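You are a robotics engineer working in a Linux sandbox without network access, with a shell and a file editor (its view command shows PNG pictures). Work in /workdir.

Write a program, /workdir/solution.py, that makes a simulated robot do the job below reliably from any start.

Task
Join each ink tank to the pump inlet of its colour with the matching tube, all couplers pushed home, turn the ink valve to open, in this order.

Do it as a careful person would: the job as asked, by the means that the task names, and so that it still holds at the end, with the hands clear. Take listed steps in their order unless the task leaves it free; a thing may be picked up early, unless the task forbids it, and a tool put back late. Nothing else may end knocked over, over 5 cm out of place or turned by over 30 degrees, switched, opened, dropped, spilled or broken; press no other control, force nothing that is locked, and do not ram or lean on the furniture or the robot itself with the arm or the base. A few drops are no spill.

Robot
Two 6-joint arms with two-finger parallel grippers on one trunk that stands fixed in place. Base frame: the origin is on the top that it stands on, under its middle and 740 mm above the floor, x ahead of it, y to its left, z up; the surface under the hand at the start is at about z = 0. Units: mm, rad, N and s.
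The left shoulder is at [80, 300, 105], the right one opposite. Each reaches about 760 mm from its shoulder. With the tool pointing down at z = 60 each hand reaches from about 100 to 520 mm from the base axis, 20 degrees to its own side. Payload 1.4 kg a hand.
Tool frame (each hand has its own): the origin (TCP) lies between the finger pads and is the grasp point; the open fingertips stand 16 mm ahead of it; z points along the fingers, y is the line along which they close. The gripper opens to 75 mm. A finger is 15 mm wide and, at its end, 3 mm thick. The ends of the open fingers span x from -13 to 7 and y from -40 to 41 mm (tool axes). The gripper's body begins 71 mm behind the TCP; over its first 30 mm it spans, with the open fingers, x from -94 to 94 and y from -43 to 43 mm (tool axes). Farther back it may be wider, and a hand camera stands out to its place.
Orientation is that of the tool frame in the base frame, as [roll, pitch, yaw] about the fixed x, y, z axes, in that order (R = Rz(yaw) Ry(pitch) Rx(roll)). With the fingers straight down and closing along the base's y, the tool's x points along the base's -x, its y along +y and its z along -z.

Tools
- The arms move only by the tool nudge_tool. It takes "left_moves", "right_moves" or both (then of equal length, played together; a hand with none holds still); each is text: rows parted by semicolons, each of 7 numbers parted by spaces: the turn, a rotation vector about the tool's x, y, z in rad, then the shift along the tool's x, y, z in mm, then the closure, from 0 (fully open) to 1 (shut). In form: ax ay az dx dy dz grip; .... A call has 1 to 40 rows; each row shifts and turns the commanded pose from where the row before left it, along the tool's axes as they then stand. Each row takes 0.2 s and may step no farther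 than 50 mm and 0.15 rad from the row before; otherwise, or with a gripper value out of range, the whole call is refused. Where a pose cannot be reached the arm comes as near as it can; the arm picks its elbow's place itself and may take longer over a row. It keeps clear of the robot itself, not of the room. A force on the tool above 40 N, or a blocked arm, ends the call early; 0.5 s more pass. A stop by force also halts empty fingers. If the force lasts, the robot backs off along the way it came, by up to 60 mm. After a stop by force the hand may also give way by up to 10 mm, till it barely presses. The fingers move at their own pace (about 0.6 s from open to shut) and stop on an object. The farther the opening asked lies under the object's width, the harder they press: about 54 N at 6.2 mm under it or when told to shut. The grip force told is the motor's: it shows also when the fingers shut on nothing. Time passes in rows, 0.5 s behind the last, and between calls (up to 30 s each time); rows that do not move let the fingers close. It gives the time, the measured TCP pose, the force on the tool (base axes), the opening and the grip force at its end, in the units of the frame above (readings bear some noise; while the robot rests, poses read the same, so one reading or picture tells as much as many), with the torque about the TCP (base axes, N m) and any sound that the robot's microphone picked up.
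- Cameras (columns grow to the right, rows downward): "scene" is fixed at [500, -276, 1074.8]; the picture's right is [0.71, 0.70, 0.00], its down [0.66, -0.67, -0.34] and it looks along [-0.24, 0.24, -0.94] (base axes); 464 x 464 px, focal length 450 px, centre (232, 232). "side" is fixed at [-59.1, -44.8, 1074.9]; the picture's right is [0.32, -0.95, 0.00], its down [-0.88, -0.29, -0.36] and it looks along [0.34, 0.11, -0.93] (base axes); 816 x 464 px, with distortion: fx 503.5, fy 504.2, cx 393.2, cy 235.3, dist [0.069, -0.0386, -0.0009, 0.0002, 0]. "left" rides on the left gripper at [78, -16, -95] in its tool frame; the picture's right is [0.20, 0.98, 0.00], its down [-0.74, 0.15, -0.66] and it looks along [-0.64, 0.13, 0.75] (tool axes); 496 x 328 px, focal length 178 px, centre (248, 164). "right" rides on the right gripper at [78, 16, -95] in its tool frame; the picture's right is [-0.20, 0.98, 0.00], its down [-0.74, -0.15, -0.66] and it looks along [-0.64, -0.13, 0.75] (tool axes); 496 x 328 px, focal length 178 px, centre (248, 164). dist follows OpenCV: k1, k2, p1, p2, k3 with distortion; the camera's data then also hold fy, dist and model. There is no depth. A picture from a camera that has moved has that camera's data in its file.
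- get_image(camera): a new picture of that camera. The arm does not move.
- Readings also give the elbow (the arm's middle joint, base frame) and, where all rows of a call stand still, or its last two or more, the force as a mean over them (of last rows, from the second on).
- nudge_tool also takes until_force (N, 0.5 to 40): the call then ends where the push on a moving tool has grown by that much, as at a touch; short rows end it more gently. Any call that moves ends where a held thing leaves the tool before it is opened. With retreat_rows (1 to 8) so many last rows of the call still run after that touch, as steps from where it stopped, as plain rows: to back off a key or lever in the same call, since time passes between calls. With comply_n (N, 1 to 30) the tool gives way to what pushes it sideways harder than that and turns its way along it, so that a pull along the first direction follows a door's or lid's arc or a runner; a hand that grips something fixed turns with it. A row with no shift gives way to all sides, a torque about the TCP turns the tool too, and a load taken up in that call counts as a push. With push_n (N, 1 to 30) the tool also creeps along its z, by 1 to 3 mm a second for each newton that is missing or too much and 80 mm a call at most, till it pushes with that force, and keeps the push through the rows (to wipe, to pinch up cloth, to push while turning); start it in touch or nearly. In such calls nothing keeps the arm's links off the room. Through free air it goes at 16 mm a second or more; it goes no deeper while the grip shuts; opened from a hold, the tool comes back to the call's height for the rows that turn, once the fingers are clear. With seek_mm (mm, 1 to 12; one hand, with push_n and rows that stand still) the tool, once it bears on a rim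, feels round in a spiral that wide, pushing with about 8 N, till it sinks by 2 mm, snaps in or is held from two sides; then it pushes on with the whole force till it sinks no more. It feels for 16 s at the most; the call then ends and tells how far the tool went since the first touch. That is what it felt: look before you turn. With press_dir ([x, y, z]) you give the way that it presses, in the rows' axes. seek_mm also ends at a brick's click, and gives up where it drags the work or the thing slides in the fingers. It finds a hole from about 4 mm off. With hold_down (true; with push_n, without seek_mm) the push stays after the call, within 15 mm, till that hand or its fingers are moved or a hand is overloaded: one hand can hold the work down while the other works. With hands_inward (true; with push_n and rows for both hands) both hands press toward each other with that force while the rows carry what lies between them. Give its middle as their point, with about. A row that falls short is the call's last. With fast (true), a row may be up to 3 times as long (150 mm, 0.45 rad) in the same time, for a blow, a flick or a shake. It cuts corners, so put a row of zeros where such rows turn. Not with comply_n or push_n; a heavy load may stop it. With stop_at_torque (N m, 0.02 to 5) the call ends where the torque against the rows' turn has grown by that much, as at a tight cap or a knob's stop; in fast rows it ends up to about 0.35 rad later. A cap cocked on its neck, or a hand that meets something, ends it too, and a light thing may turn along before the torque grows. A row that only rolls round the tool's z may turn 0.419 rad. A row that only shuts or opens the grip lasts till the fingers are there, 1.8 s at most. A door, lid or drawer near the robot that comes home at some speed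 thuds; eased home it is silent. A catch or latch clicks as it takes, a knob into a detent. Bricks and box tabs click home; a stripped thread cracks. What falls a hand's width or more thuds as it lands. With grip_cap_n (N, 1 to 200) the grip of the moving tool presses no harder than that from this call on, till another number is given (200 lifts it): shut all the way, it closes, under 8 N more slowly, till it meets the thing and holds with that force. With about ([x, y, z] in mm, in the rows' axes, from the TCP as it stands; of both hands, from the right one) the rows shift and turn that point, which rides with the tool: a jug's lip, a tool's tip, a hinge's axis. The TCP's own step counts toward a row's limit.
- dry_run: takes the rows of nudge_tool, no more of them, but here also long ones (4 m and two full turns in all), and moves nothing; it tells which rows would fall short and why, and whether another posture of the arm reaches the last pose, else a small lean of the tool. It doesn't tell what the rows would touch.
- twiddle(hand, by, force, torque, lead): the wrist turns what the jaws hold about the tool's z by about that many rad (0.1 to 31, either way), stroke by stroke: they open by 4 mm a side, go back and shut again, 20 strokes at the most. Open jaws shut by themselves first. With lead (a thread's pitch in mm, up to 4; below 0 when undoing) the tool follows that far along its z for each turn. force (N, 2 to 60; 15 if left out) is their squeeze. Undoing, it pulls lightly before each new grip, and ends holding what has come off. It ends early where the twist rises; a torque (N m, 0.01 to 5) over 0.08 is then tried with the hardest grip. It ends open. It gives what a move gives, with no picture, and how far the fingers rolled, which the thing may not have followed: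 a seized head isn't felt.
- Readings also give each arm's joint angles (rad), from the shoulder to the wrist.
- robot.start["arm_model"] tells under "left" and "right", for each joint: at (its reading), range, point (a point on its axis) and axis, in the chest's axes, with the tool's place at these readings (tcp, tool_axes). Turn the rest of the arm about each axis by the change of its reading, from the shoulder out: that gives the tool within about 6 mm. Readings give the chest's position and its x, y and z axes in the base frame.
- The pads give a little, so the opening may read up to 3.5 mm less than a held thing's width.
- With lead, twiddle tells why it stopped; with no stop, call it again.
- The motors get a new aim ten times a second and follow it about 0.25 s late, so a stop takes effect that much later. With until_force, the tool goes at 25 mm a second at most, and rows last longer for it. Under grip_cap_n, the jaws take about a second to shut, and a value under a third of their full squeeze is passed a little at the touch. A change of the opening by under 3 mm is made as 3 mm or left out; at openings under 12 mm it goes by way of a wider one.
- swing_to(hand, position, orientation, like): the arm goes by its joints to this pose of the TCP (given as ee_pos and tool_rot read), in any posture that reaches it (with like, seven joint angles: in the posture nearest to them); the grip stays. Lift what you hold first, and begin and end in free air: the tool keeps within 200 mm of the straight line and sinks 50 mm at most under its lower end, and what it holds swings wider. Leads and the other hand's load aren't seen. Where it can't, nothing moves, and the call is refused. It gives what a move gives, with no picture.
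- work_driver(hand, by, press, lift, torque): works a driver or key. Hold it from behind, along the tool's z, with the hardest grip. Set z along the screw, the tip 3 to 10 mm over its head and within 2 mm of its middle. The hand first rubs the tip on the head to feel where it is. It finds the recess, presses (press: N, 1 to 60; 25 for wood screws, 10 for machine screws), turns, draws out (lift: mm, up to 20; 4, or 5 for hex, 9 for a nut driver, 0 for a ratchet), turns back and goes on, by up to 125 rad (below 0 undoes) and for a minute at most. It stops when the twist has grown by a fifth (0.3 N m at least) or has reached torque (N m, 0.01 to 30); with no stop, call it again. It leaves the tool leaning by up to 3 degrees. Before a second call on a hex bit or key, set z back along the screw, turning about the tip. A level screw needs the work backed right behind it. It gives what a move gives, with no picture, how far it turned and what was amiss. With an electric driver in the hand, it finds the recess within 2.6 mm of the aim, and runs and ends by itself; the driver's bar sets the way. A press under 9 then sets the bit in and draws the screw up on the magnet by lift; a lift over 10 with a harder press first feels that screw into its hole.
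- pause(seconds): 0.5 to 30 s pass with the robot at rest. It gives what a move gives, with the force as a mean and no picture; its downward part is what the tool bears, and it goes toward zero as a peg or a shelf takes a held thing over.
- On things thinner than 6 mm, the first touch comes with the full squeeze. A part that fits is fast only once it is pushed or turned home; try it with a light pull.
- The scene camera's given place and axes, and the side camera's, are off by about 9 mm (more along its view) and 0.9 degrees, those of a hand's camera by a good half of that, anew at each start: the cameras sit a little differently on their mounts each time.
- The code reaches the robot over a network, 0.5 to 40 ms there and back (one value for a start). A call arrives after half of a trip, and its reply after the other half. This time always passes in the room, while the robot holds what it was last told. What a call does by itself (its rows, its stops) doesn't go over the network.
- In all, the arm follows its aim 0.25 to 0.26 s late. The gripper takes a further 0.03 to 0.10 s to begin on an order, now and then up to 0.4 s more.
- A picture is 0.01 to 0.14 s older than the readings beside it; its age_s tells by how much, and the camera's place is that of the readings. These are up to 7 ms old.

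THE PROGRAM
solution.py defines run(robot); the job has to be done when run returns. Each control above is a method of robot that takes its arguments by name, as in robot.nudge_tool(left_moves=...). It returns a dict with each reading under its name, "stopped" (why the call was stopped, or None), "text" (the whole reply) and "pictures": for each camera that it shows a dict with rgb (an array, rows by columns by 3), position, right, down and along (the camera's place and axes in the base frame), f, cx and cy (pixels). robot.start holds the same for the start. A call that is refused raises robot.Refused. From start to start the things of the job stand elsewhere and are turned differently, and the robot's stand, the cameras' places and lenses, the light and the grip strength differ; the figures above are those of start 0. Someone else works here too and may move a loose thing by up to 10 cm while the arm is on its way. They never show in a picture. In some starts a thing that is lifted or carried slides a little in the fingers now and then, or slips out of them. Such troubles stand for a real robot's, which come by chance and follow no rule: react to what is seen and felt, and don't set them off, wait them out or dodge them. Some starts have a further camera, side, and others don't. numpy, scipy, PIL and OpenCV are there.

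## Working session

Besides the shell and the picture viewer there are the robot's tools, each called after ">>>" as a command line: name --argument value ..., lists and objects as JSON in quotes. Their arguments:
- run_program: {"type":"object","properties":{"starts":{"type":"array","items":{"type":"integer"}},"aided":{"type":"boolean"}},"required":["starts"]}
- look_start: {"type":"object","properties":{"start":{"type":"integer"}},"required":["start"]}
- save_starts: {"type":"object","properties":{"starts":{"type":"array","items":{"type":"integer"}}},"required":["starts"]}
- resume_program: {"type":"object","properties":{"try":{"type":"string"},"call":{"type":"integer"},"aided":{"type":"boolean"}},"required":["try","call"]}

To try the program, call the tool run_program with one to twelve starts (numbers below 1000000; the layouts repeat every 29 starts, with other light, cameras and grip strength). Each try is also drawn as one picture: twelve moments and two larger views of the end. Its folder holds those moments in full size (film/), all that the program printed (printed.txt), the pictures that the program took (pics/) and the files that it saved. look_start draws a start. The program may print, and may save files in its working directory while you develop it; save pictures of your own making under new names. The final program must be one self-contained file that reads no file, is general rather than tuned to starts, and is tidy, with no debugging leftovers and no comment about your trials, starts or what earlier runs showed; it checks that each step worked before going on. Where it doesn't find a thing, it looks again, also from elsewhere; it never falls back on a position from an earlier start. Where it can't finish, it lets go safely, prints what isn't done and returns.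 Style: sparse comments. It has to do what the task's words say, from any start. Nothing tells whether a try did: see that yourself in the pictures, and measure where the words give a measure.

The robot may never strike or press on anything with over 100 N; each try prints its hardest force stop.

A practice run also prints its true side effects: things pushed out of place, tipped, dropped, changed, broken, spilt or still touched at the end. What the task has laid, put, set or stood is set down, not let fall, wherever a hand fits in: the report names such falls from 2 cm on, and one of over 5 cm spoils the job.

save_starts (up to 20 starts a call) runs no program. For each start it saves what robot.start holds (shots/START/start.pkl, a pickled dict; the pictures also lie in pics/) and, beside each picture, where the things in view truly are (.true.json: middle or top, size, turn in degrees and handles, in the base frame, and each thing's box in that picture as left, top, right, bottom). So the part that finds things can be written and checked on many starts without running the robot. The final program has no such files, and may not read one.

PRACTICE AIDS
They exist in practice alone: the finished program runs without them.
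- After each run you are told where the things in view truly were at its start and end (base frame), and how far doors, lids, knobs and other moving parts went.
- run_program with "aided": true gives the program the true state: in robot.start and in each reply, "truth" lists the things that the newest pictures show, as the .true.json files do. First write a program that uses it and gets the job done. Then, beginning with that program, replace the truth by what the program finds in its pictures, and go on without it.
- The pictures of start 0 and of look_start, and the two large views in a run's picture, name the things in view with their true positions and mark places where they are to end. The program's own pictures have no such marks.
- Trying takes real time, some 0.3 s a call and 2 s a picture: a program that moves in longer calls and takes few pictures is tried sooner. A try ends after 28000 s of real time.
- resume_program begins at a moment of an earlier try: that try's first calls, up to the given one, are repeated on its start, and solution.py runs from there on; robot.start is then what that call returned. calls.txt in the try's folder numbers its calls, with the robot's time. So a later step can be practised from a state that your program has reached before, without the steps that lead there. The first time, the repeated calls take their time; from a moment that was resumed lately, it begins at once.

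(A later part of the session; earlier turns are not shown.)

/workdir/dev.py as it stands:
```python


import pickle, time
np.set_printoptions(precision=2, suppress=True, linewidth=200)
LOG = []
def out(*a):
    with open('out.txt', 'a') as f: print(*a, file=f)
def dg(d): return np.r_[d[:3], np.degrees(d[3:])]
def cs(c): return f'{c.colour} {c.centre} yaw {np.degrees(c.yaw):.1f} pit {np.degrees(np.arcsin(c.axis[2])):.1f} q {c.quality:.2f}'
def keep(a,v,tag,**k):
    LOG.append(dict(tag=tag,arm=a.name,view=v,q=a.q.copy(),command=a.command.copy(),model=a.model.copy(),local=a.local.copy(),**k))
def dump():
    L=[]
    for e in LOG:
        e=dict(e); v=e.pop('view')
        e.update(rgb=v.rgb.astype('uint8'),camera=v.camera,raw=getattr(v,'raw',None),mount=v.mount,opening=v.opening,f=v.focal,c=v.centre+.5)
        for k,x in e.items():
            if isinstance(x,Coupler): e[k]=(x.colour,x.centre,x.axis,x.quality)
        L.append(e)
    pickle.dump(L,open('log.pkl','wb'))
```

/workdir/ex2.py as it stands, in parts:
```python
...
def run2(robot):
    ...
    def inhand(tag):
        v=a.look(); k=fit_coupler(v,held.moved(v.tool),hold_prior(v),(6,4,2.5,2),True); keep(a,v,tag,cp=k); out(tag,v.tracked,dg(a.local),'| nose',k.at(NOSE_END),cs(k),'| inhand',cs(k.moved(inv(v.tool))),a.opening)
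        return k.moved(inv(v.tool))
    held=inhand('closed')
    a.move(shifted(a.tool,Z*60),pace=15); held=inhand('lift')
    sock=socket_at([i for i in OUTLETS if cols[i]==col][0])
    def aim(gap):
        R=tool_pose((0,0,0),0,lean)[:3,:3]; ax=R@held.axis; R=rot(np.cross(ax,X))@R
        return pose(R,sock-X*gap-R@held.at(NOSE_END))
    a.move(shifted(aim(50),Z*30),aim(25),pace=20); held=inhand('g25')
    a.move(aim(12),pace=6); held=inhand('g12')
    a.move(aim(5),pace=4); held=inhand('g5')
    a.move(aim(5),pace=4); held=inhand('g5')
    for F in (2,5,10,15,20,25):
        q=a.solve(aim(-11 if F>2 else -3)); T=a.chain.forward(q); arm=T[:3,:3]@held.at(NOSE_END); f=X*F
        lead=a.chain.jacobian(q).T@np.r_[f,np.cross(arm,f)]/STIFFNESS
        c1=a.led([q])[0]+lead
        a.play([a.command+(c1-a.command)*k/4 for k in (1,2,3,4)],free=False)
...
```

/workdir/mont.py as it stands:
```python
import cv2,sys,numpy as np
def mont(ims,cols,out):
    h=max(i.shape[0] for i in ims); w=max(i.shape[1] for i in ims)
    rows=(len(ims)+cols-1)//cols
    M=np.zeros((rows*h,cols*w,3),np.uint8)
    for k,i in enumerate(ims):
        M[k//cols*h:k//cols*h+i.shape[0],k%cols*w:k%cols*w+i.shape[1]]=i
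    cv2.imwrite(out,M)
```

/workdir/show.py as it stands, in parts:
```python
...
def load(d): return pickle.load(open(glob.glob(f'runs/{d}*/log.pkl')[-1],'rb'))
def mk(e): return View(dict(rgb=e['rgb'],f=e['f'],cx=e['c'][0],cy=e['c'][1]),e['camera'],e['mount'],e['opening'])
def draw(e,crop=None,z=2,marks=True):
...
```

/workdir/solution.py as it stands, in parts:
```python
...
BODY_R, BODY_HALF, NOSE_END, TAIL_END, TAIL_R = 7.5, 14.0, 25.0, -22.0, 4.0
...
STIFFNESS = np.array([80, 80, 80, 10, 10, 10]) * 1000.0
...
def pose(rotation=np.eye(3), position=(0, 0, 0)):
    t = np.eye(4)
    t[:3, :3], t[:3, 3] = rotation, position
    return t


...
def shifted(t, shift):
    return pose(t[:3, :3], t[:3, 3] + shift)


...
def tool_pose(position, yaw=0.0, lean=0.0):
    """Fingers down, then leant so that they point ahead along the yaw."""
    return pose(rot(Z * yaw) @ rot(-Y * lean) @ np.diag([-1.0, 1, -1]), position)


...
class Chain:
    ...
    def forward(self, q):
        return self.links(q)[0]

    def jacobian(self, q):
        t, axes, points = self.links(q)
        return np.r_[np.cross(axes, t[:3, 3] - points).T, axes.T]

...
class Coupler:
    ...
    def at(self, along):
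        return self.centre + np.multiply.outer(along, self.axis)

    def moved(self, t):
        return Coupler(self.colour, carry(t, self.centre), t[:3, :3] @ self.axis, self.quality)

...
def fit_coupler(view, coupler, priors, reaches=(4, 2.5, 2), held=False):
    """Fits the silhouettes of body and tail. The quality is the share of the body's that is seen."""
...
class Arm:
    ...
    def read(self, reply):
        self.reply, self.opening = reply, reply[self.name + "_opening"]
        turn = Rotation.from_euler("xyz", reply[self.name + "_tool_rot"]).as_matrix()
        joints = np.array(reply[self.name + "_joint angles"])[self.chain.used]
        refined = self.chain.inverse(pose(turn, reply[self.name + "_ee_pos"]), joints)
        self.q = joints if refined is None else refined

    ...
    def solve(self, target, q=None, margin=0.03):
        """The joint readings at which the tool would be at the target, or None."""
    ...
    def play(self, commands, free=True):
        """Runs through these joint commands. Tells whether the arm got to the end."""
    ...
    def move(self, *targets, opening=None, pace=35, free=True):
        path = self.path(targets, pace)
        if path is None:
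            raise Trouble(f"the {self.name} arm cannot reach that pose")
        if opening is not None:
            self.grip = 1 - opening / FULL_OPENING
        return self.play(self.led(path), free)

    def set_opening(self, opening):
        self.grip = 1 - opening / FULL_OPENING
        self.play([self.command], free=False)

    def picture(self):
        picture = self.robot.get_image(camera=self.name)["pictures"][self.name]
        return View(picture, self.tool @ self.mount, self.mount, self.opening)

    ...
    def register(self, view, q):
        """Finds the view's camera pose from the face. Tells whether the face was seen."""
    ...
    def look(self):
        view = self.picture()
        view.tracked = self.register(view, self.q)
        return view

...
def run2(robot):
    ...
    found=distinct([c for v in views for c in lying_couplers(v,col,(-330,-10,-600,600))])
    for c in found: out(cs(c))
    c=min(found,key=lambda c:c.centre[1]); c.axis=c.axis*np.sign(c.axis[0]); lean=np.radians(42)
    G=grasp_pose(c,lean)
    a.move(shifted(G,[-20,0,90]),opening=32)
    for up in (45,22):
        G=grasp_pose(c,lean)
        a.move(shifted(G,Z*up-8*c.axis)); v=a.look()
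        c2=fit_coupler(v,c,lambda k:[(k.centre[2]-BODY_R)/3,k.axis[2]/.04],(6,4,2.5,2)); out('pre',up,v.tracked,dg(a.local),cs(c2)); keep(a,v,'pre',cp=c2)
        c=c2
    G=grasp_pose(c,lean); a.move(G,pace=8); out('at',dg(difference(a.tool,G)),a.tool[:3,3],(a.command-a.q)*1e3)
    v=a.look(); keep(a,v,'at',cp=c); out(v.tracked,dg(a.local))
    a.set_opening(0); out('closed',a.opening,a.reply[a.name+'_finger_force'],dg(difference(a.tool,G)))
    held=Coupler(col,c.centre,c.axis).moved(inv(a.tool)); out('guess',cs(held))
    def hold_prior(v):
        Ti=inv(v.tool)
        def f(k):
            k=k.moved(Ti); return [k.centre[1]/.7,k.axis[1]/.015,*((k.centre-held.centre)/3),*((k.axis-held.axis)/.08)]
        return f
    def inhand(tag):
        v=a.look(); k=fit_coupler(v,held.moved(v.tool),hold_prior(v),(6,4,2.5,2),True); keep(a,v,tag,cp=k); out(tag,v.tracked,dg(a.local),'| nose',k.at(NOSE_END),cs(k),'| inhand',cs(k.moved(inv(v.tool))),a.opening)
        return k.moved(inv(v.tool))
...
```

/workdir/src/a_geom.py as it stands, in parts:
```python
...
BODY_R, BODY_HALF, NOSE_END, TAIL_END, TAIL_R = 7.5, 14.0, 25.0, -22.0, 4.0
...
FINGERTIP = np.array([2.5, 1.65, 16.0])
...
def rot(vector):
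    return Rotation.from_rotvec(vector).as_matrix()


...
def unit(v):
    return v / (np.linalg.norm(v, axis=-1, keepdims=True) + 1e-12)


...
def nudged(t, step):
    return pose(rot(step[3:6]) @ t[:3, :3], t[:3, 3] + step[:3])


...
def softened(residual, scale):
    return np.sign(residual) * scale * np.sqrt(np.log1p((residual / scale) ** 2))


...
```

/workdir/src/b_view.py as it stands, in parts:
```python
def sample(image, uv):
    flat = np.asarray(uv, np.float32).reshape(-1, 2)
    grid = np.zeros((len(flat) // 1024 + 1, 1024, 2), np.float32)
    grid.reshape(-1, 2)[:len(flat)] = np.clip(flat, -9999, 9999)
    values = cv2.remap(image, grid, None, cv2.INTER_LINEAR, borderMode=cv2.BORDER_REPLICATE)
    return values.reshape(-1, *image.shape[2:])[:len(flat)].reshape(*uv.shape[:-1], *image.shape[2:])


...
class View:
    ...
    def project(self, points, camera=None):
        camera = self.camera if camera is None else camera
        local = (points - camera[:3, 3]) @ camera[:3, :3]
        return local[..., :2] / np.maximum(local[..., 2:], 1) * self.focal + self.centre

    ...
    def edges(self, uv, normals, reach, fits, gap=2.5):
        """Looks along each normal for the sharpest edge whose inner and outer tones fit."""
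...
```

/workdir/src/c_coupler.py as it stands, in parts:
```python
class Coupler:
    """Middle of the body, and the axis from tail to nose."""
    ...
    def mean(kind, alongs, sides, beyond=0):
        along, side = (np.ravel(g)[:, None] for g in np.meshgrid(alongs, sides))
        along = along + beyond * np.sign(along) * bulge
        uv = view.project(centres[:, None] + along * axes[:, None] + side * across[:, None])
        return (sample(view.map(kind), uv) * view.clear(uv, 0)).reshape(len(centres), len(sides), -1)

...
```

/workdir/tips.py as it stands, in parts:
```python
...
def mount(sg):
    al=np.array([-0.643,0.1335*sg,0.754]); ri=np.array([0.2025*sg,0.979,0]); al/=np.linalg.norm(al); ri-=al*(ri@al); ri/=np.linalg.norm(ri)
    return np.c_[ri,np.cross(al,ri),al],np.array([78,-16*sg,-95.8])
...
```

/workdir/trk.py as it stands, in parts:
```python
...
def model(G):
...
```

View /workdir/v/a.png

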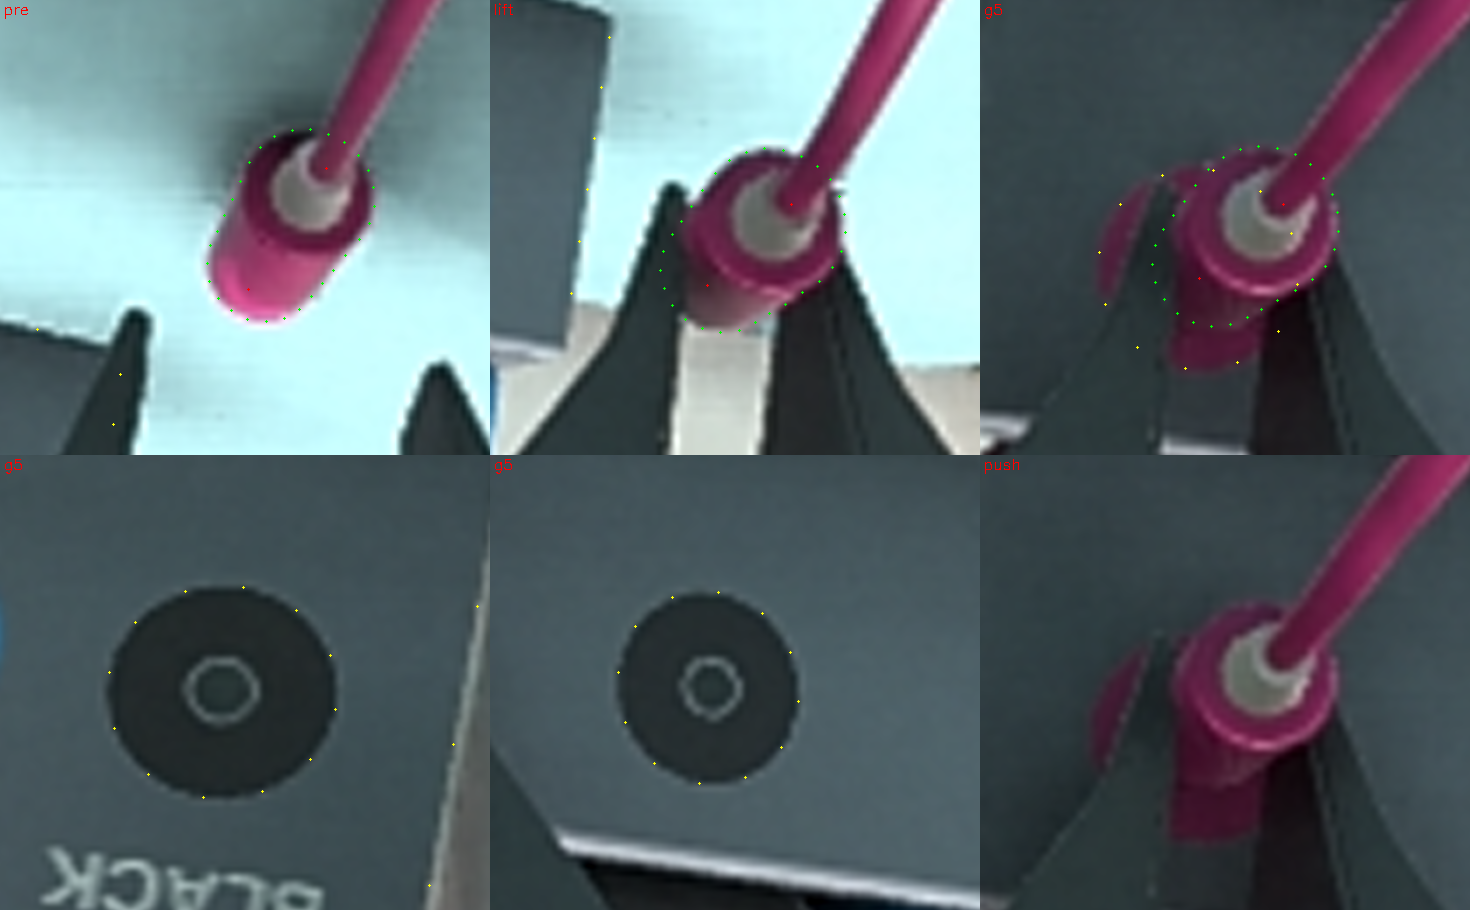

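```bash
cd /workdir; python3 - <<'E'
s=open('ex2.py').read()
i=s.index("    a.move(shifted(aim(50),Z*30)")
s=s[:i]+'''    a.move(shifted(aim(50),Z*30),aim(25),pace=20); h0=held; inhand('g25')
    a.move(aim(8),pace=6); inhand('g8')
    def meas(tag):
        v=a.picture(); a2=(a.model.copy(),a.local.copy(),list(a.sightings)); v.tracked=a.register(v,a.q)
        keep(a,v,tag,cp=held.moved(v.tool)); r=held.moved(v.tool).at(NOSE_END)-sock
        a.model,a.local,a.sightings=a2
        return r
    best=None
    for dz in (-3,-1.5,0,1.5,3):
      for dy in (-3,-1.5,0,1.5,3):
        a.move(shifted(aim(4),[0,dy,dz]),pace=6)
        a.move(shifted(aim(-7),[0,dy,dz]),pace=2,free=False)
        rd=held.moved(a.tool).at(NOSE_END)-sock
        out(dy,dz,'read',rd,'seen',meas('peck'),a.reply[a.name+'_wrist_force'],[l for l in a.reply['text'].split('\\n') if 'sound' in l or 'click' in l])
        a.move(shifted(aim(6),[0,*rd[1:]]),pace=4)
    inhand('end')
    a.move(aim(60)); a.move(shifted(aim(60),-Z*35)); a.set_opening(28); a.move(shifted(a.tool,[-25,0,60]),pace=10)
'''
open('ex3.py','w').write(s)
E
cat src/*.py dev.py ex3.py > solution.py
```

```text
(no output)
```

>>> run_program --starts '[8]'

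```text
start 8: the program ran to its end; ended at 138 s after 145 calls; force stops 0; side effects: none; picture: runs/013_start8/film.png
truly, at the start (base frame, mm): magenta ink tube middle [229.0, 211.0, 3.0]; magenta coupler middle [317.0, 270.0, 8.0], turned -74.0 degrees; magenta coupler middle [335.0, 208.0, 8.0], turned -74.0 degrees; cyan ink tube middle [260.0, 74.0, 3.0]; cyan coupler middle [364.0, 93.0, 8.0], turned -97.0 degrees; cyan coupler middle [356.0, 29.0, 8.0], turned -97.0 degrees; white ink tube middle [253.0, -25.0, 3.0]; white coupler middle [359.0, -30.0, 8.0], turned -110.0 degrees; white coupler middle [337.0, -90.0, 8.0], turned -110.0 degrees; black ink tube middle [294.0, -158.0, 3.0]; black coupler middle [400.0, -167.0, 8.0], turned -112.0 degrees; black coupler middle [376.0, -226.0, 8.0], turned -112.0 degrees; yellow ink tube middle [196.0, -169.0, 5.0]; yellow coupler middle [301.0, -181.0, 8.0], turned -113.0 degrees; yellow coupler middle [276.0, -239.0, 7.0], turned -114.0 degrees; green ink tube middle [237.0, -377.0, 3.0]
truly, at the end (base frame, mm): magenta ink tube middle [248.0, 142.0, 4.0]; magenta coupler middle [320.0, 256.0, 8.0], turned -42.0 degrees; magenta coupler middle [352.0, 70.0, 7.0], turned -105.0 degrees; cyan ink tube middle [260.0, 74.0, 3.0]; cyan coupler middle [364.0, 93.0, 8.0], turned -97.0 degrees; cyan coupler middle [356.0, 29.0, 8.0], turned -97.0 degrees; white ink tube middle [253.0, -25.0, 3.0]; white coupler middle [359.0, -30.0, 8.0], turned -110.0 degrees; white coupler middle [337.0, -90.0, 8.0], turned -110.0 degrees; black ink tube middle [294.0, -158.0, 3.0]; black coupler middle [400.0, -167.0, 8.0], turned -112.0 degrees; black coupler middle [376.0, -226.0, 8.0],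 turned -112.0 degrees; yellow ink tube middle [196.0, -169.0, 5.0]; yellow coupler middle [301.0, -181.0, 8.0], turned -113.0 degrees; yellow coupler middle [276.0, -239.0, 7.0], turned -114.0 degrees; green ink tube middle [237.0, -377.0, 3.0]
```

```bash
cd /workdir; cut -c1-230 runs/013_start8/out.txt | tail -n +12
```

```text
closed True [ 0.8  -0.19  0.15 -0.06 -0.08 -0.26] | nose [-74.49 326.51   6.54] magenta [-98.58 319.81   6.35] yaw 15.5 pit 0.4 q 0.47 | inhand magenta [0.62 0.2  8.85] yaw 179.9 pit 41.4 q 0.47 13.5
lift True [ 0.2   0.28 -0.29 -0.18 -0.1  -0.24] | nose [-74.88 329.47  56.68] magenta [-98.25 322.08  61.59] yaw 17.6 pit -11.3 q 0.58 | inhand magenta [ 1.88  1.07 11.7 ] yaw 176.6 pit 52.8 q 0.58 13.5
g25 True [ 0.05  0.46 -0.09  0.26 -0.    0.08] | nose [-24.39 181.43  42.02] magenta [-49.31 181.6   43.99] yaw -0.4 pit -4.5 q 0.44 | inhand magenta [ 2.32  0.82 12.56] yaw 178.0 pit 57.5 q 0.44 13.5
g8 True [-0.17  0.46 -0.26  0.32 -0.21  0.04] | nose [ -8.41 180.66  38.46] magenta [-33.09 181.29  42.41] yaw -1.5 pit -9.1 q 0.39 | inhand magenta [ 3.37  0.5  12.48] yaw 179.6 pit 62.3 q 0.39 13.5
-3 -3 read [ 3.35 -2.08 -4.96] seen [ 3.09 -2.02 -4.62] [-4.1, 0.5, 0.1] []
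-1.5 -3 read [ 3.47 -0.03 -5.  ] seen [ 3.36 -0.07 -4.74] [-4.0, 0.9, 0.4] []
0 -3 read [ 3.89  0.47 -5.67] seen [ 3.59  0.54 -5.2 ] [-3.4, 1.8, -0.2] []
1.5 -3 read [ 3.92  1.98 -5.42] seen [ 3.69  1.97 -4.9 ] [-2.7, -1.2, 0.1] []
3 -3 read [ 3.24  3.2  -4.53] seen [ 3.23  3.24 -4.11] [-3.4, 1.1, -0.9] []
-3 -1.5 read [ 3.33 -2.45 -2.98] seen [ 3.15 -2.59 -2.74] [-2.6, 0.9, -0.1] []
-1.5 -1.5 read [ 3.74 -1.78 -0.35] seen [ 3.41 -1.8   0.03] [-3.8, 1.7, 1.6] []
0 -1.5 read [ 3.05 -1.72 -2.14] seen [ 3.15 -1.74 -1.87] [-4.1, 1.2, 0.2] []
1.5 -1.5 read [ 3.42  2.23 -3.04] seen [ 3.22  2.19 -2.87] [-3.0, 1.0, -0.1] []
3 -1.5 read [ 3.32  2.3  -3.44] seen [ 3.24  2.03 -3.13] [-2.3, 1.0, -1.0] []
-3 0 read [ 3.45 -1.54 -0.05] seen [ 3.39 -1.41  0.17] [-2.7, 0.3, -0.1] []
-1.5 0 read [ 3.47 -0.71 -0.38] seen [ 3.46 -0.77  0.09] [-3.7, 1.2, 0.7] []
0 0 read [ 3.65 -1.97 -0.11] seen [ 3.53 -2.06  0.06] [-5.0, 0.8, 3.4] []
1.5 0 read [ 3.8  -0.81  0.6 ] seen [ 3.5  -0.92  0.87] [-2.6, 0.9, -0.1] []
3 0 read [3.72 0.97 0.66] seen [3.43 0.92 1.05] [-2.6, 1.6, 0.1] []
-3 1.5 read [ 3.56 -1.13  0.75] seen [ 3.42 -1.15  1.3 ] [-2.3, 1.6, 0.7] []
-1.5 1.5 read [ 3.55 -1.93  0.6 ] seen [ 3.44 -2.18  0.88] [-3.0, 0.1, -0.8] []
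0 1.5 read [3.59 0.14 1.63] seen [ 3.45 -0.02  1.91] [-2.3, 1.7, 0.5] []
1.5 1.5 read [3.7  0.02 1.14] seen [ 3.37 -0.02  1.27] [-2.0, -0.3, 0.4] []
3 1.5 read [3.76 3.5  0.78] seen [3.46 3.34 1.22] [-3.4, 0.8, 0.6] []
-3 3 read [ 3.55 -1.89  2.32] seen [ 3.36 -1.9   2.86] [-2.3, 0.4, 0.2] []
-1.5 3 read [ 3.47 -0.99  2.18] seen [ 3.42 -1.36  2.42] [-2.9, 0.9, -0.2] []
0 3 read [3.61 0.78 2.65] seen [3.44 0.8  2.86] [-3.2, 0.9, -0.7] []
1.5 3 read [3.64 1.89 2.84] seen [3.45 1.76 2.96] [-2.8, 1.2, 0.4] []
3 3 read [3.86 2.95 1.97] seen [3.43 2.54 2.48] [-2.5, 1.2, -1.7] []
end True [ 0.75  1.71 -0.3   0.32 -0.16  0.31] | nose [ -4.51 185.    45.88] magenta [-29.48 185.19  44.67] yaw -0.4 pit 2.8 q 0.38 | inhand magenta [ 1.31  1.23 11.5 ] yaw 178.0 pit 50.1 q 0.38 13.5
```

```bash
cd /workdir; cat > t6.py <<'E'
from show import *
L=load('013')
ims=[draw(L[i],(220,115,290,180),5) for i in (14,15,16,17,18,25,31,-1)]
mont(ims,4,'v/a.png')
E
python3 t6.py
```

```text
(no output)
```

View /workdir/v/a.png

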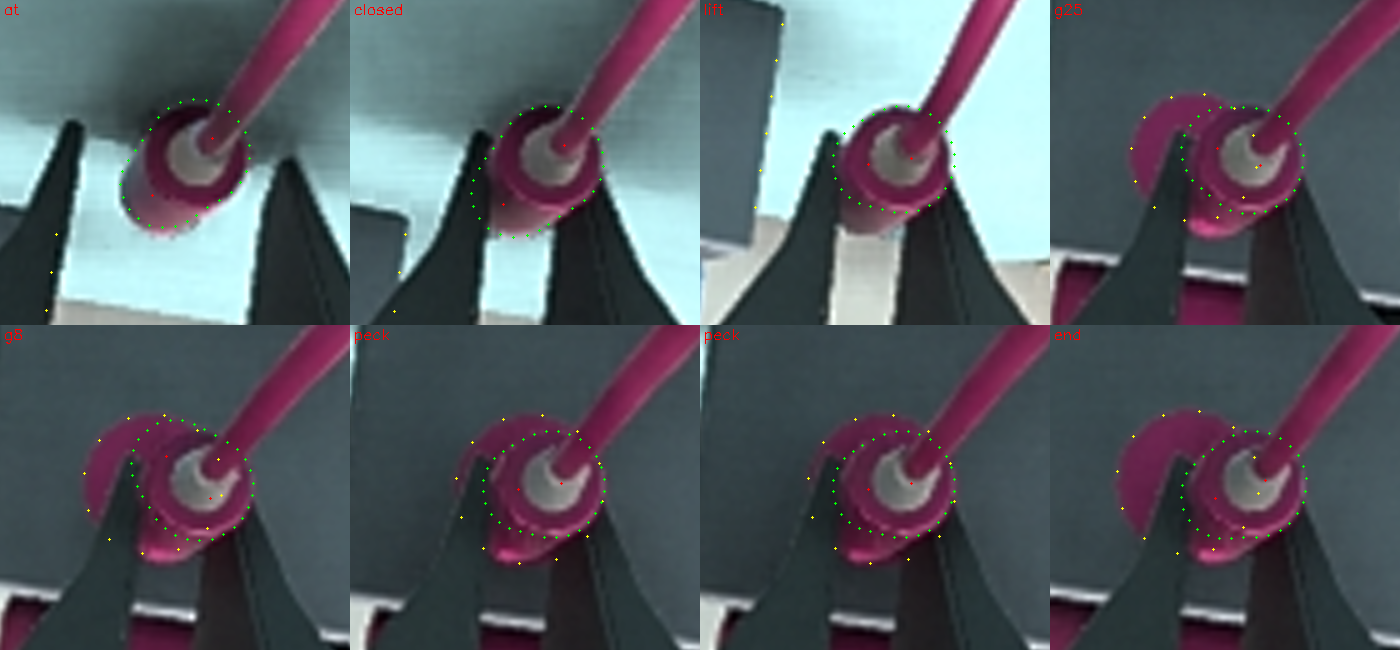

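```bash
cd /workdir; cat >> src/c_coupler.py <<'E'


def held_contour(eye, centres, axes, opening):
    """Edges of held couplers in the tool frame: points, tangents, and which of them show.

    In order: rear rim (24), foot of the tail (9), far rim (9), sides (6).
    """
    centres, axes = centres[:, None], axes[:, None]
    top = unit(np.cross(np.cross(axes, eye - centres), axes))
    side = np.cross(axes, top)

    def arc(along, radius, angles):
        cos, sin = np.cos(angles)[:, None], np.sin(angles)[:, None]
        return centres + along * axes + radius * (cos * top + sin * side), cos * side - sin * top

    height = ((eye - centres) * top).sum(-1, keepdims=True)
    graze = np.minimum(BODY_R / height, 1)
    flanks = [(centres + np.array([-7, 0, 7])[:, None] * axes + BODY_R * (graze * top + s * np.sqrt(1 - graze ** 2) * side),
               axes.repeat(3, 1)) for s in (1, -1)]
    parts = [arc(-BODY_HALF, BODY_R, np.arange(24) * np.pi / 12), arc(-BODY_HALF, TAIL_R, np.linspace(-1.5, 1.5, 9)),
             arc(BODY_HALF, BODY_R, np.linspace(-1.1, 1.1, 9))] + flanks
    points, tangents = (np.concatenate([p[k] for p in parts], 1) for k in (0, 1))
    share = (FINGER_FRONT - eye[0]) / (points[..., :1] - eye[0])
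    crossing = eye + share * (points - eye)
    shown = (share[..., 0] > 1) | (abs(crossing[..., 1]) < opening / 2 - 0.7) | (crossing[..., 2] > FINGERTIP[2])
    rim = (points - eye) * (((centres - eye) * axes).sum(-1, keepdims=True) - BODY_HALF) / ((points - eye) * axes).sum(-1, keepdims=True)
    apart = np.linalg.norm(eye + rim - centres + BODY_HALF * axes, axis=-1) > BODY_R + 1.2
    shown[:, :33] = True
    shown[:, 33:] &= apart[:, 33:]
    return points, tangents, shown


def fit_held(view, held, spread):
    """Finds the coupler between the fingers (tool frame), within about spread (mm, rad) of held."""
    eye, smooth = view.mount[:3, 3], cv2.GaussianBlur(view.rgb, (0, 0), 0.5)

    def pictured(centres, axes):
        points, tangents, shown = held_contour(eye, centres, axes, view.opening)
        uv = view.project(points, view.mount)
        return uv, unit(view.project(points + 0.1 * tangents, view.mount) - uv)[..., ::-1] * [1, -1], shown

    def strength(centres, axes):
        uv, normals, shown = pictured(centres, axes)
        a, b = sample(smooth, uv + 0.7 * normals), sample(smooth, uv - 0.7 * normals)
        contrast = np.linalg.norm(a - b, axis=-1) / ((a + b).mean(-1) + 30)
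        return contrast / (contrast + 0.12), shown

    up = np.cross(Y, held.axis)
    steps = np.stack(np.meshgrid(*(np.arange(-n, n + 0.01, d) for n, d in
                                   ((2.5 * spread[0], 2.0), (2, 0.5), (2.5 * spread[0], 0.5)))), -1).reshape(-1, 3)
    centres = held.centre * [1, 0, 1] + steps @ np.array([held.axis, Y, up])
    score = strength(centres, np.tile(held.axis, (len(steps), 1)))[0][:, :33].mean(1)
    rear = centres[np.argmax(score - 0.004 * (steps ** 2 / [spread[0] ** 2, 1, spread[0] ** 2]).sum(1))] - BODY_HALF * held.axis
    turns = np.arange(-3 * spread[1], 3 * spread[1], 0.008)
    axes = rot(np.outer(turns, Y)) @ held.axis
    score, shown = (part[:, 33:] for part in strength(rear + BODY_HALF * axes, axes))
    axis = axes[np.argmax((score * shown).sum(1) / (shown.sum(1) + 1) - 0.01 * (turns / spread[1]) ** 2)]
    found = Coupler(held.colour, rear + BODY_HALF * axis, axis)

    for reach in (1.5, 1.0):
        uv, normals, shown = (part[0] for part in pictured(found.centre[None], found.axis[None]))
        good, seen = view.edges(uv, normals, reach, lambda inner, outer: 1, 1.5)
        good &= shown

        def misses(step):
            trial = found.nudged(step)
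            return ((pictured(trial.centre[None], trial.axis[None])[0][0] - seen) * normals).sum(1)

        def cost(step):
            trial = found.nudged(step)
            return np.r_[softened(misses(step)[good], 0.4) / 0.4, trial.centre[1], trial.axis[1] / 0.012,
                         (trial.centre - held.centre) / spread[0], (trial.axis - held.axis) / spread[1], 100 * step[3:] @ found.axis]

        step = least_squares(cost, np.zeros(6), x_scale=[1] * 3 + [0.03] * 3, max_nfev=10).x
        close = good & (abs(misses(step)) < 0.6)
        found = found.nudged(step)
    found.quality = close.sum() / shown.sum()
    found.dbg = (seen[good], close[good], close[33:].sum(), shown[33:].sum())
    return found
E
sed -i 's/^FINGERTIP = .*/&\nFINGER_FRONT = 6.0/' src/a_geom.py
cat > t6.py <<'E'
from show import *
ims=[]
for d,idx in (('012',range(15,27)),('013',(15,16,17,18,25,31,-1))):
  L=load(d)
  h=Coupler('magenta',[1.5,0,8.5],np.array([-np.cos(.73),0,np.sin(.73)]))
  for i in idx:
    e=L[i]; v=mk(e); k=fit_held(v,h,(2.5,.08))
    print(d,e['tag'],k.centre,np.degrees(np.arcsin(k.axis[1:])),'nose',v.project(k.at(NOSE_END),v.mount),round(k.quality,2),k.dbg[2:])
    im=draw(e,None,6,False)
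    for p,c in zip(*k.dbg[:2]): cv2.circle(im,tuple(int(x) for x in (p+.5)*6),1,(0,255,0) if c else (0,0,255),-1)
    if i in (15,16,17,19,22,25): ims.append(im[125*6:175*6,230*6:285*6])
mont(ims,5,'v/a.png')
E
time python3 t6.py
```

```text
012 closed [1.47 0.01 7.76] [ 0.04 42.33] nose [250.35 154.79] 0.78 (np.int64(3), np.int64(4))
012 lift [1.19 0.05 8.24] [-0.23 42.4 ] nose [250.19 154.65] 0.84 (np.int64(4), np.int64(4))
012 g25 [0.87 0.34 8.44] [ 0.18 41.9 ] nose [250.58 155.1 ] 0.81 (np.int64(3), np.int64(4))
012 g12 [ 0.56 -0.25  4.37] [ 0.26 31.15] nose [249.36 163.16] 0.74 (np.int64(1), np.int64(5))
012 g5 [ 1.57 -0.52  3.64] [ 0.18 32.58] nose [249.34 162.14] 0.68 (np.int64(3), np.int64(5))
012 g5 [ 1.48 -0.57  3.16] [ 0.21 31.06] nose [249.2  163.27] 0.71 (np.int64(2), np.int64(5))
012 push [1.23 0.16 7.83] [ 0.25 41.53] nose [250.5  155.36] 0.86 (np.int64(4), np.int64(4))
012 push [1.46 0.1  7.61] [ 0.2  41.52] nose [250.47 155.31] 0.81 (np.int64(4), np.int64(4))
012 push [1.67 0.08 7.37] [ 0.29 41.63] nose [250.55 155.24] 0.84 (np.int64(4), np.int64(4))
012 push [ 1.87 -0.04  7.05] [ 0.28 41.51] nose [250.46 155.33] 0.89 (np.int64(4), np.int64(4))
012 push [ 2.04 -0.04  6.88] [ 0.33 41.59] nose [250.53 155.27] 0.86 (np.int64(4), np.int64(4))
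012 push [1.51 0.04 7.18] [ 0.16 40.76] nose [250.35 155.91] 0.74 (np.int64(0), np.int64(5))
013 closed [1.12 0.02 8.48] [-0.02 42.31] nose [250.24 154.72] 0.73 (np.int64(3), np.int64(4))
013 lift [ 1.15 -0.01  8.37] [ 0.08 42.26] nose [250.26 154.8 ] 0.81 (np.int64(4), np.int64(4))
013 g25 [ 1.23 -0.08  8.03] [ 0.14 41.84] nose [250.21 155.15] 0.78 (np.int64(4), np.int64(4))
013 g8 [ 1.19 -0.01  8.05] [ 0.2  41.82] nose [250.31 155.2 ] 0.76 (np.int64(4), np.int64(4))
013 peck [ 2.57 -0.26  6.39] [ 0.2  41.71] nose [250.38 155.18] 0.7 (np.int64(4), np.int64(4))
013 peck [ 3.33 -0.56  5.46] [ 0.11 41.72] nose [250.2  155.11] 0.78 (np.int64(4), np.int64(4))
013 end [1.47 0.09 7.79] [-0.   41.62] nose [250.38 155.24] 0.7 (np.int64(4), np.int64(4))
real	0m2.039s
user	0m2.035s
sys	0m0.261s
```

View /workdir/v/a.png

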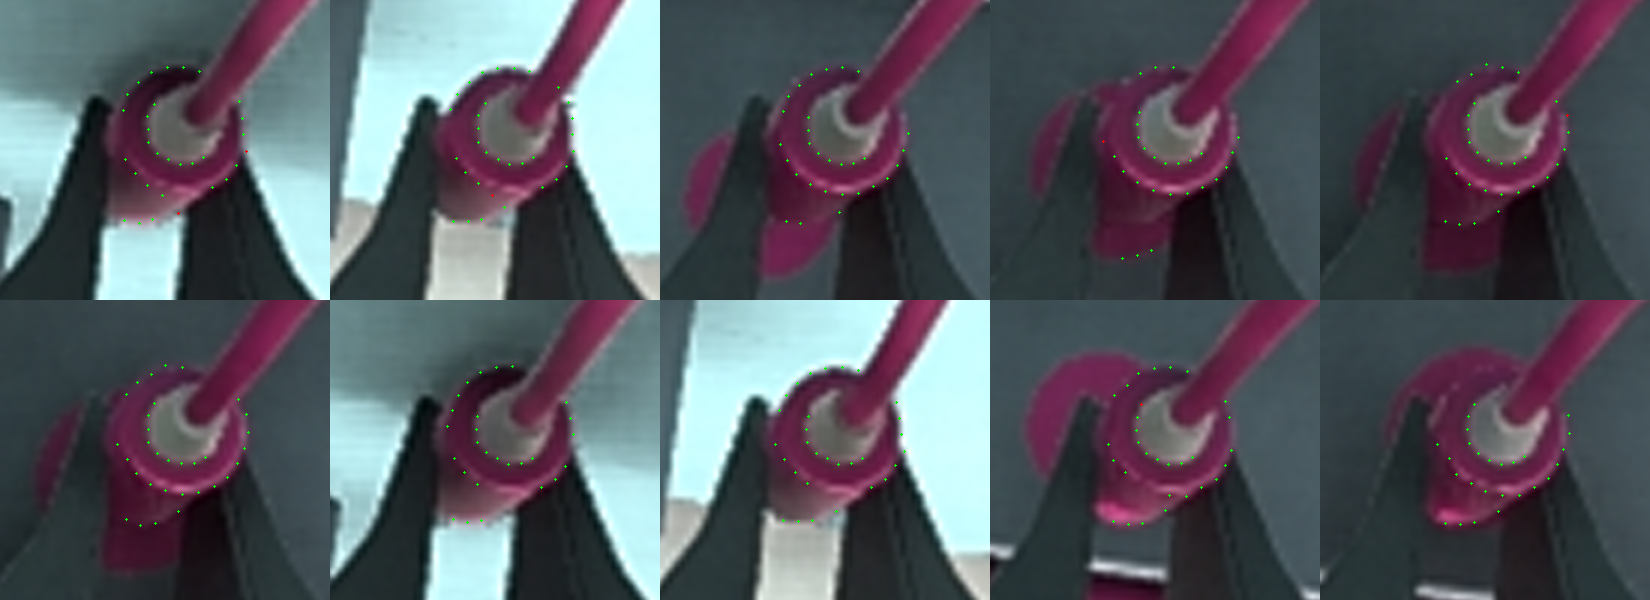

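```bash
cd /workdir; python3 - <<'E'
s=open('ex3.py').read()
s=s.replace("k=fit_coupler(v,held.moved(v.tool),hold_prior(v),(6,4,2.5,2),True); keep(a,v,tag","k=fit_held(v,held,(2.5,.05)).moved(v.tool); keep(a,v,tag")
s=s.replace("(k.centre[2]-BODY_R)/3","(k.centre[2]-BODY_R)/.5")
open('ex3.py','w').write(s)
E
cat src/*.py dev.py ex3.py > solution.py
```

```text
(no output)
```

>>> run_program --starts '[8]'

```text
start 8: the program ran to its end; ended at 136 s after 145 calls; force stops 0; side effects: none; picture: runs/014_start8/film.png
truly, at the start (base frame, mm): magenta ink tube middle [229.0, 211.0, 3.0]; magenta coupler middle [317.0, 270.0, 8.0], turned -74.0 degrees; magenta coupler middle [335.0, 208.0, 8.0], turned -74.0 degrees; cyan ink tube middle [260.0, 74.0, 3.0]; cyan coupler middle [364.0, 93.0, 8.0], turned -97.0 degrees; cyan coupler middle [356.0, 29.0, 8.0], turned -97.0 degrees; white ink tube middle [253.0, -25.0, 3.0]; white coupler middle [359.0, -30.0, 8.0], turned -110.0 degrees; white coupler middle [337.0, -90.0, 8.0], turned -110.0 degrees; black ink tube middle [294.0, -158.0, 3.0]; black coupler middle [400.0, -167.0, 8.0], turned -112.0 degrees; black coupler middle [376.0, -226.0, 8.0], turned -112.0 degrees; yellow ink tube middle [196.0, -169.0, 5.0]; yellow coupler middle [301.0, -181.0, 8.0], turned -113.0 degrees; yellow coupler middle [276.0, -239.0, 7.0], turned -114.0 degrees; green ink tube middle [237.0, -377.0, 3.0]
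truly, at the end (base frame, mm): magenta ink tube middle [250.0, 140.0, 4.0]; magenta coupler middle [318.0, 254.0, 8.0], turned -41.0 degrees; magenta coupler middle [356.0, 71.0, 8.0], turned -105.0 degrees; cyan ink tube middle [260.0, 74.0, 3.0]; cyan coupler middle [364.0, 93.0, 8.0], turned -97.0 degrees; cyan coupler middle [356.0, 29.0, 8.0], turned -97.0 degrees; white ink tube middle [253.0, -25.0, 3.0]; white coupler middle [359.0, -30.0, 8.0], turned -110.0 degrees; white coupler middle [337.0, -90.0, 8.0], turned -110.0 degrees; black ink tube middle [294.0, -158.0, 3.0]; black coupler middle [400.0, -167.0, 8.0], turned -112.0 degrees; black coupler middle [376.0, -226.0, 8.0], turned -112.0 degrees; yellow ink tube middle [196.0, -169.0, 5.0]; yellow coupler middle [301.0, -181.0, 8.0], turned -113.0 degrees; yellow coupler middle [276.0, -239.0, 7.0], turned -114.0 degrees; green ink tube middle [237.0, -377.0, 3.0]
```

```bash
cd /workdir; cut -c1-200 runs/014_start8/out.txt | tail -n +6
```

```text
pre 45 True [ 0.27 -0.6   0.02 -0.24 -0.31 -0.2 ] magenta [-101.89  317.29    6.84] yaw 16.8 pit -2.7 q 0.89
pre 22 True [ 0.78  0.81 -0.06 -0.09 -0.17 -0.08] magenta [-101.37  317.68    6.7 ] yaw 16.7 pit -1.9 q 0.91
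at [ 0.21 -0.66  0.02 -0.12 -0.02 -0.09] [-108.74  314.74   14.51] [-3.56  5.42  7.48 -5.08 -2.55 -4.44]
True [ 0.65 -0.18  0.47  0.04 -0.1  -0.28]
closed 13.2 50.4 [-0.22 -1.47 -0.88  0.17  0.36 -0.33]
guess magenta [-1.76  1.37 10.84] yaw 179.6 pit 43.6 q 0.00
closed True [ 0.53  0.02  0.33 -0.02 -0.11 -0.22] | nose [-76.05 323.99   5.72] magenta [-100.01  316.91    6.42] yaw 16.5 pit -1.6 q 0.69 | inhand magenta [-2.4   0.05 11.61] yaw 179.9 pit 43.3 q 0.6
lift True [ 0.12 -0.12 -0.41 -0.19 -0.17 -0.25] | nose [-76.33 324.09  64.54] magenta [-100.34  317.18   65.18] yaw 16.1 pit -1.5 q 0.75 | inhand magenta [-2.54  0.01 11.64] yaw 180.0 pit 43.0 q 0.75 
g25 True [-0.1   0.14 -0.1   0.18 -0.29  0.07] | nose [-25.03 180.91  45.85] magenta [-50.02 180.71  45.08] yaw 0.5 pit 1.8 q 0.78 | inhand magenta [-3.55  0.1  12.28] yaw 180.0 pit 41.6 q 0.78 13.2
g8 True [-0.2   0.55  0.04  0.25 -0.28  0.09] | nose [-10.08 180.37  44.71] magenta [-35.08 180.39  44.25] yaw -0.0 pit 1.1 q 0.81 | inhand magenta [-2.4  -0.17 11.08] yaw 179.8 pit 42.0 q 0.81 13.2
-3 -3 read [-0.02 -4.25 -5.93] seen [-0.06 -4.51 -6.02] [-3.5, 1.8, -0.2] []
-1.5 -3 read [ 0.19 -4.25 -4.24] seen [-0.06 -4.67 -4.45] [-4.0, 0.4, 0.9] []
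0 -3 read [ 2.2   0.04 -0.72] seen [ 2.16 -0.03 -0.53] [-4.0, 1.3, 0.7] []
1.5 -3 read [ 1.71  0.26 -0.66] seen [ 1.69 -0.09 -0.5 ] [-3.6, 2.6, 0.7] []
3 -3 read [ 2.02  0.16 -0.65] seen [ 1.68 -0.08 -0.57] [-3.8, -0.6, 1.8] []
-3 -1.5 read [ 0.1  -4.16 -3.26] seen [-0.09 -4.38 -3.33] [-4.6, 1.3, 0.4] []
-1.5 -1.5 read [ 1.68 -0.12 -0.69] seen [ 1.36 -0.13 -0.61] [-3.8, 1.1, 1.4] []
0 -1.5 read [ 2.1  -0.03 -0.67] seen [ 1.84 -0.09 -0.65] [-3.8, 0.6, 1.7] []
1.5 -1.5 read [ 2.12  0.15 -0.63] seen [ 1.61 -0.11 -0.6 ] [-2.8, 1.2, 0.2] []
3 -1.5 read [ 1.71  0.31 -0.71] seen [ 1.46 -0.11 -0.81] [-3.1, 0.4, 2.2] []
-3 0 read [ 0.14 -2.1  -2.31] seen [-0.04 -2.45 -2.56] [-2.7, 1.4, -0.4] []
-1.5 0 read [ 0.18  0.56 -3.51] seen [-0.05  0.33 -3.68] [-3.2, 1.6, -0.7] []
0 0 read [ 1.5   0.38 -0.63] seen [ 1.46 -0.15 -0.71] [-3.5, 1.4, -0.2] []
1.5 0 read [ 1.5   0.21 -0.7 ] seen [ 1.19 -0.1  -0.66] [-2.3, 1.1, -1.1] []
3 0 read [ 1.52  0.42 -0.56] seen [ 1.31 -0.11 -0.71] [-2.9, 0.7, 0.1] []
-3 1.5 read [ 0.11 -4.    0.36] seen [-0.08 -4.16  0.25] [-4.4, 0.4, 0.1] []
-1.5 1.5 read [ 0.78 -0.32 -0.59] seen [ 0.64 -0.14 -0.54] [-2.6, 1.8, -1.5] []
0 1.5 read [1.01 0.11 1.36] seen [ 0.58 -0.19  1.1 ] [-3.4, 1.8, -0.7] []
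1.5 1.5 read [ 0.38 -0.7   2.2 ] seen [-0.07 -1.01  2.21] [-3.7, 1.4, 1.0] []
3 1.5 read [0.23 1.98 1.49] seen [-0.11  1.65  1.55] [-3.7, 1.2, 0.3] []
-3 3 read [ 0.63 -4.53  7.04] seen [ 0.18 -4.7   7.1 ] [-4.9, 1.5, 2.3] []
-1.5 3 read [ 0.42 -3.89  2.52] seen [-0.07 -4.06  2.4 ] [-4.2, 0.7, 0.8] []
0 3 read [0.71 0.44 0.3 ] seen [0.51 0.22 0.19] [-1.6, -0.1, -2.0] []
1.5 3 read [0.32 1.21 2.93] seen [-0.14  1.02  2.89] [-4.9, 0.0, -0.4] []
3 3 read [0.24 1.73 3.1 ] seen [-0.1   1.41  3.  ] [-3.7, 2.0, 0.8] []
end True [ 0.86  1.58 -0.22  0.26 -0.22  0.26] | nose [ -5.18 184.34  44.95] magenta [-30.18 184.19  44.84] yaw 0.3 pit 0.3 q 0.81 | inhand magenta [-2.04 -0.32 10.77] yaw 179.8 pit 42.4 q 0.81 13.5
```

```bash
cd /workdir; python3 - <<'E'
s=open('ex3.py').read()
i=s.index("    best=None")
s=s[:i]+'''    a.move(aim(4),pace=6); a.move(aim(-7),pace=2,free=False)
    p=meas('peck'); out('peck',p)
    def snd(): return [l for l in a.reply['text'].split('\\n') if 'sound' in l or 'click' in l or 'hear' in l]
    def press(F,pitch=0,yaw=0,n=3):
        nose=held.moved(a.tool).at(NOSE_END)
        R=rot(np.radians([0,-pitch,yaw]))@aim(0)[:3,:3]
        q=a.solve(pose(R,nose-R@held.at(NOSE_END))); T=a.chain.forward(q); arm=T[:3,:3]@held.at(NOSE_END); f=X*F
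        c1=q+a.chain.jacobian(q).T@np.r_[f,np.cross(arm,f)]/STIFFNESS
        a.play([a.command+(c1-a.command)*(k+1)/n for k in range(n)],free=False)
        k=held.moved(a.tool); out('push',F,pitch,yaw,'nose',k.at(NOSE_END)-sock,'pit,yaw',np.degrees([k.axis[2],k.axis[1]]),a.reply[a.name+'_wrist_force'],a.reply[a.name+'_ft_torque'],a.reply['stopped'] or '',snd())
    for F in (6,10,14,18,22): press(F)
    out(meas('p22'))
    for F in (14,24):
      for pitch,yaw in ((2,0),(0,2),(-2,0),(0,-2),(4,0),(0,4),(-4,0),(0,-4),(0,0)): press(F,pitch,yaw)
      out(meas('w'))
    press(0); inhand('end')
    a.set_opening(28); a.move(shifted(a.tool,[-25,0,30]),pace=10); keep(a,a.look(),'off')
    a.move(tool_pose((-130,sock[1],140),0,0.1),opening=75); keep(a,a.look(),'over')
'''
open('ex4.py','w').write(s)
E
cat src/*.py dev.py ex4.py > solution.py
```

```text
(no output)
```

>>> run_program --starts '[8]'

```text
start 8: the program ran to its end; ended at 75 s after 76 calls; force stops 1, the hardest at 44 N; side effects: none; picture: runs/015_start8/film.png
truly, at the start (base frame, mm): magenta ink tube middle [229.0, 211.0, 3.0]; magenta coupler middle [317.0, 270.0, 8.0], turned -74.0 degrees; magenta coupler middle [335.0, 208.0, 8.0], turned -74.0 degrees; cyan ink tube middle [260.0, 74.0, 3.0]; cyan coupler middle [364.0, 93.0, 8.0], turned -97.0 degrees; cyan coupler middle [356.0, 29.0, 8.0], turned -97.0 degrees; white ink tube middle [253.0, -25.0, 3.0]; white coupler middle [359.0, -30.0, 8.0], turned -110.0 degrees; white coupler middle [337.0, -90.0, 8.0], turned -110.0 degrees; black ink tube middle [294.0, -158.0, 3.0]; black coupler middle [400.0, -167.0, 8.0], turned -112.0 degrees; black coupler middle [376.0, -226.0, 8.0], turned -112.0 degrees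; yellow ink tube middle [196.0, -169.0, 5.0]; yellow coupler middle [301.0, -181.0, 8.0], turned -113.0 degrees; yellow coupler middle [276.0, -239.0, 7.0], turned -114.0 degrees; green ink tube middle [237.0, -377.0, 3.0]
truly, at the end (base frame, mm): magenta ink tube middle [297.0, 123.0, 15.0]; magenta coupler middle [318.0, 263.0, 8.0], turned -25.0 degrees; magenta coupler middle [421.0, 70.0, 45.0], turned -90.0 degrees; cyan ink tube middle [260.0, 74.0, 3.0]; cyan coupler middle [364.0, 93.0, 8.0], turned -97.0 degrees; cyan coupler middle [356.0, 29.0, 8.0], turned -97.0 degrees; white ink tube middle [253.0, -25.0, 3.0]; white coupler middle [359.0, -30.0, 8.0], turned -110.0 degrees; white coupler middle [337.0, -90.0, 8.0], turned -110.0 degrees; black ink tube middle [294.0, -158.0, 3.0]; black coupler middle [400.0, -167.0, 8.0], turned -112.0 degrees; black coupler middle [376.0, -226.0, 8.0], turned -112.0 degrees; yellow ink tube middle [196.0, -169.0, 5.0]; yellow coupler middle [301.0, -181.0, 8.0], turned -113.0 degrees; yellow coupler middle [276.0, -239.0, 7.0], turned -114.0 degrees; green ink tube middle [237.0, -377.0, 3.0]
```

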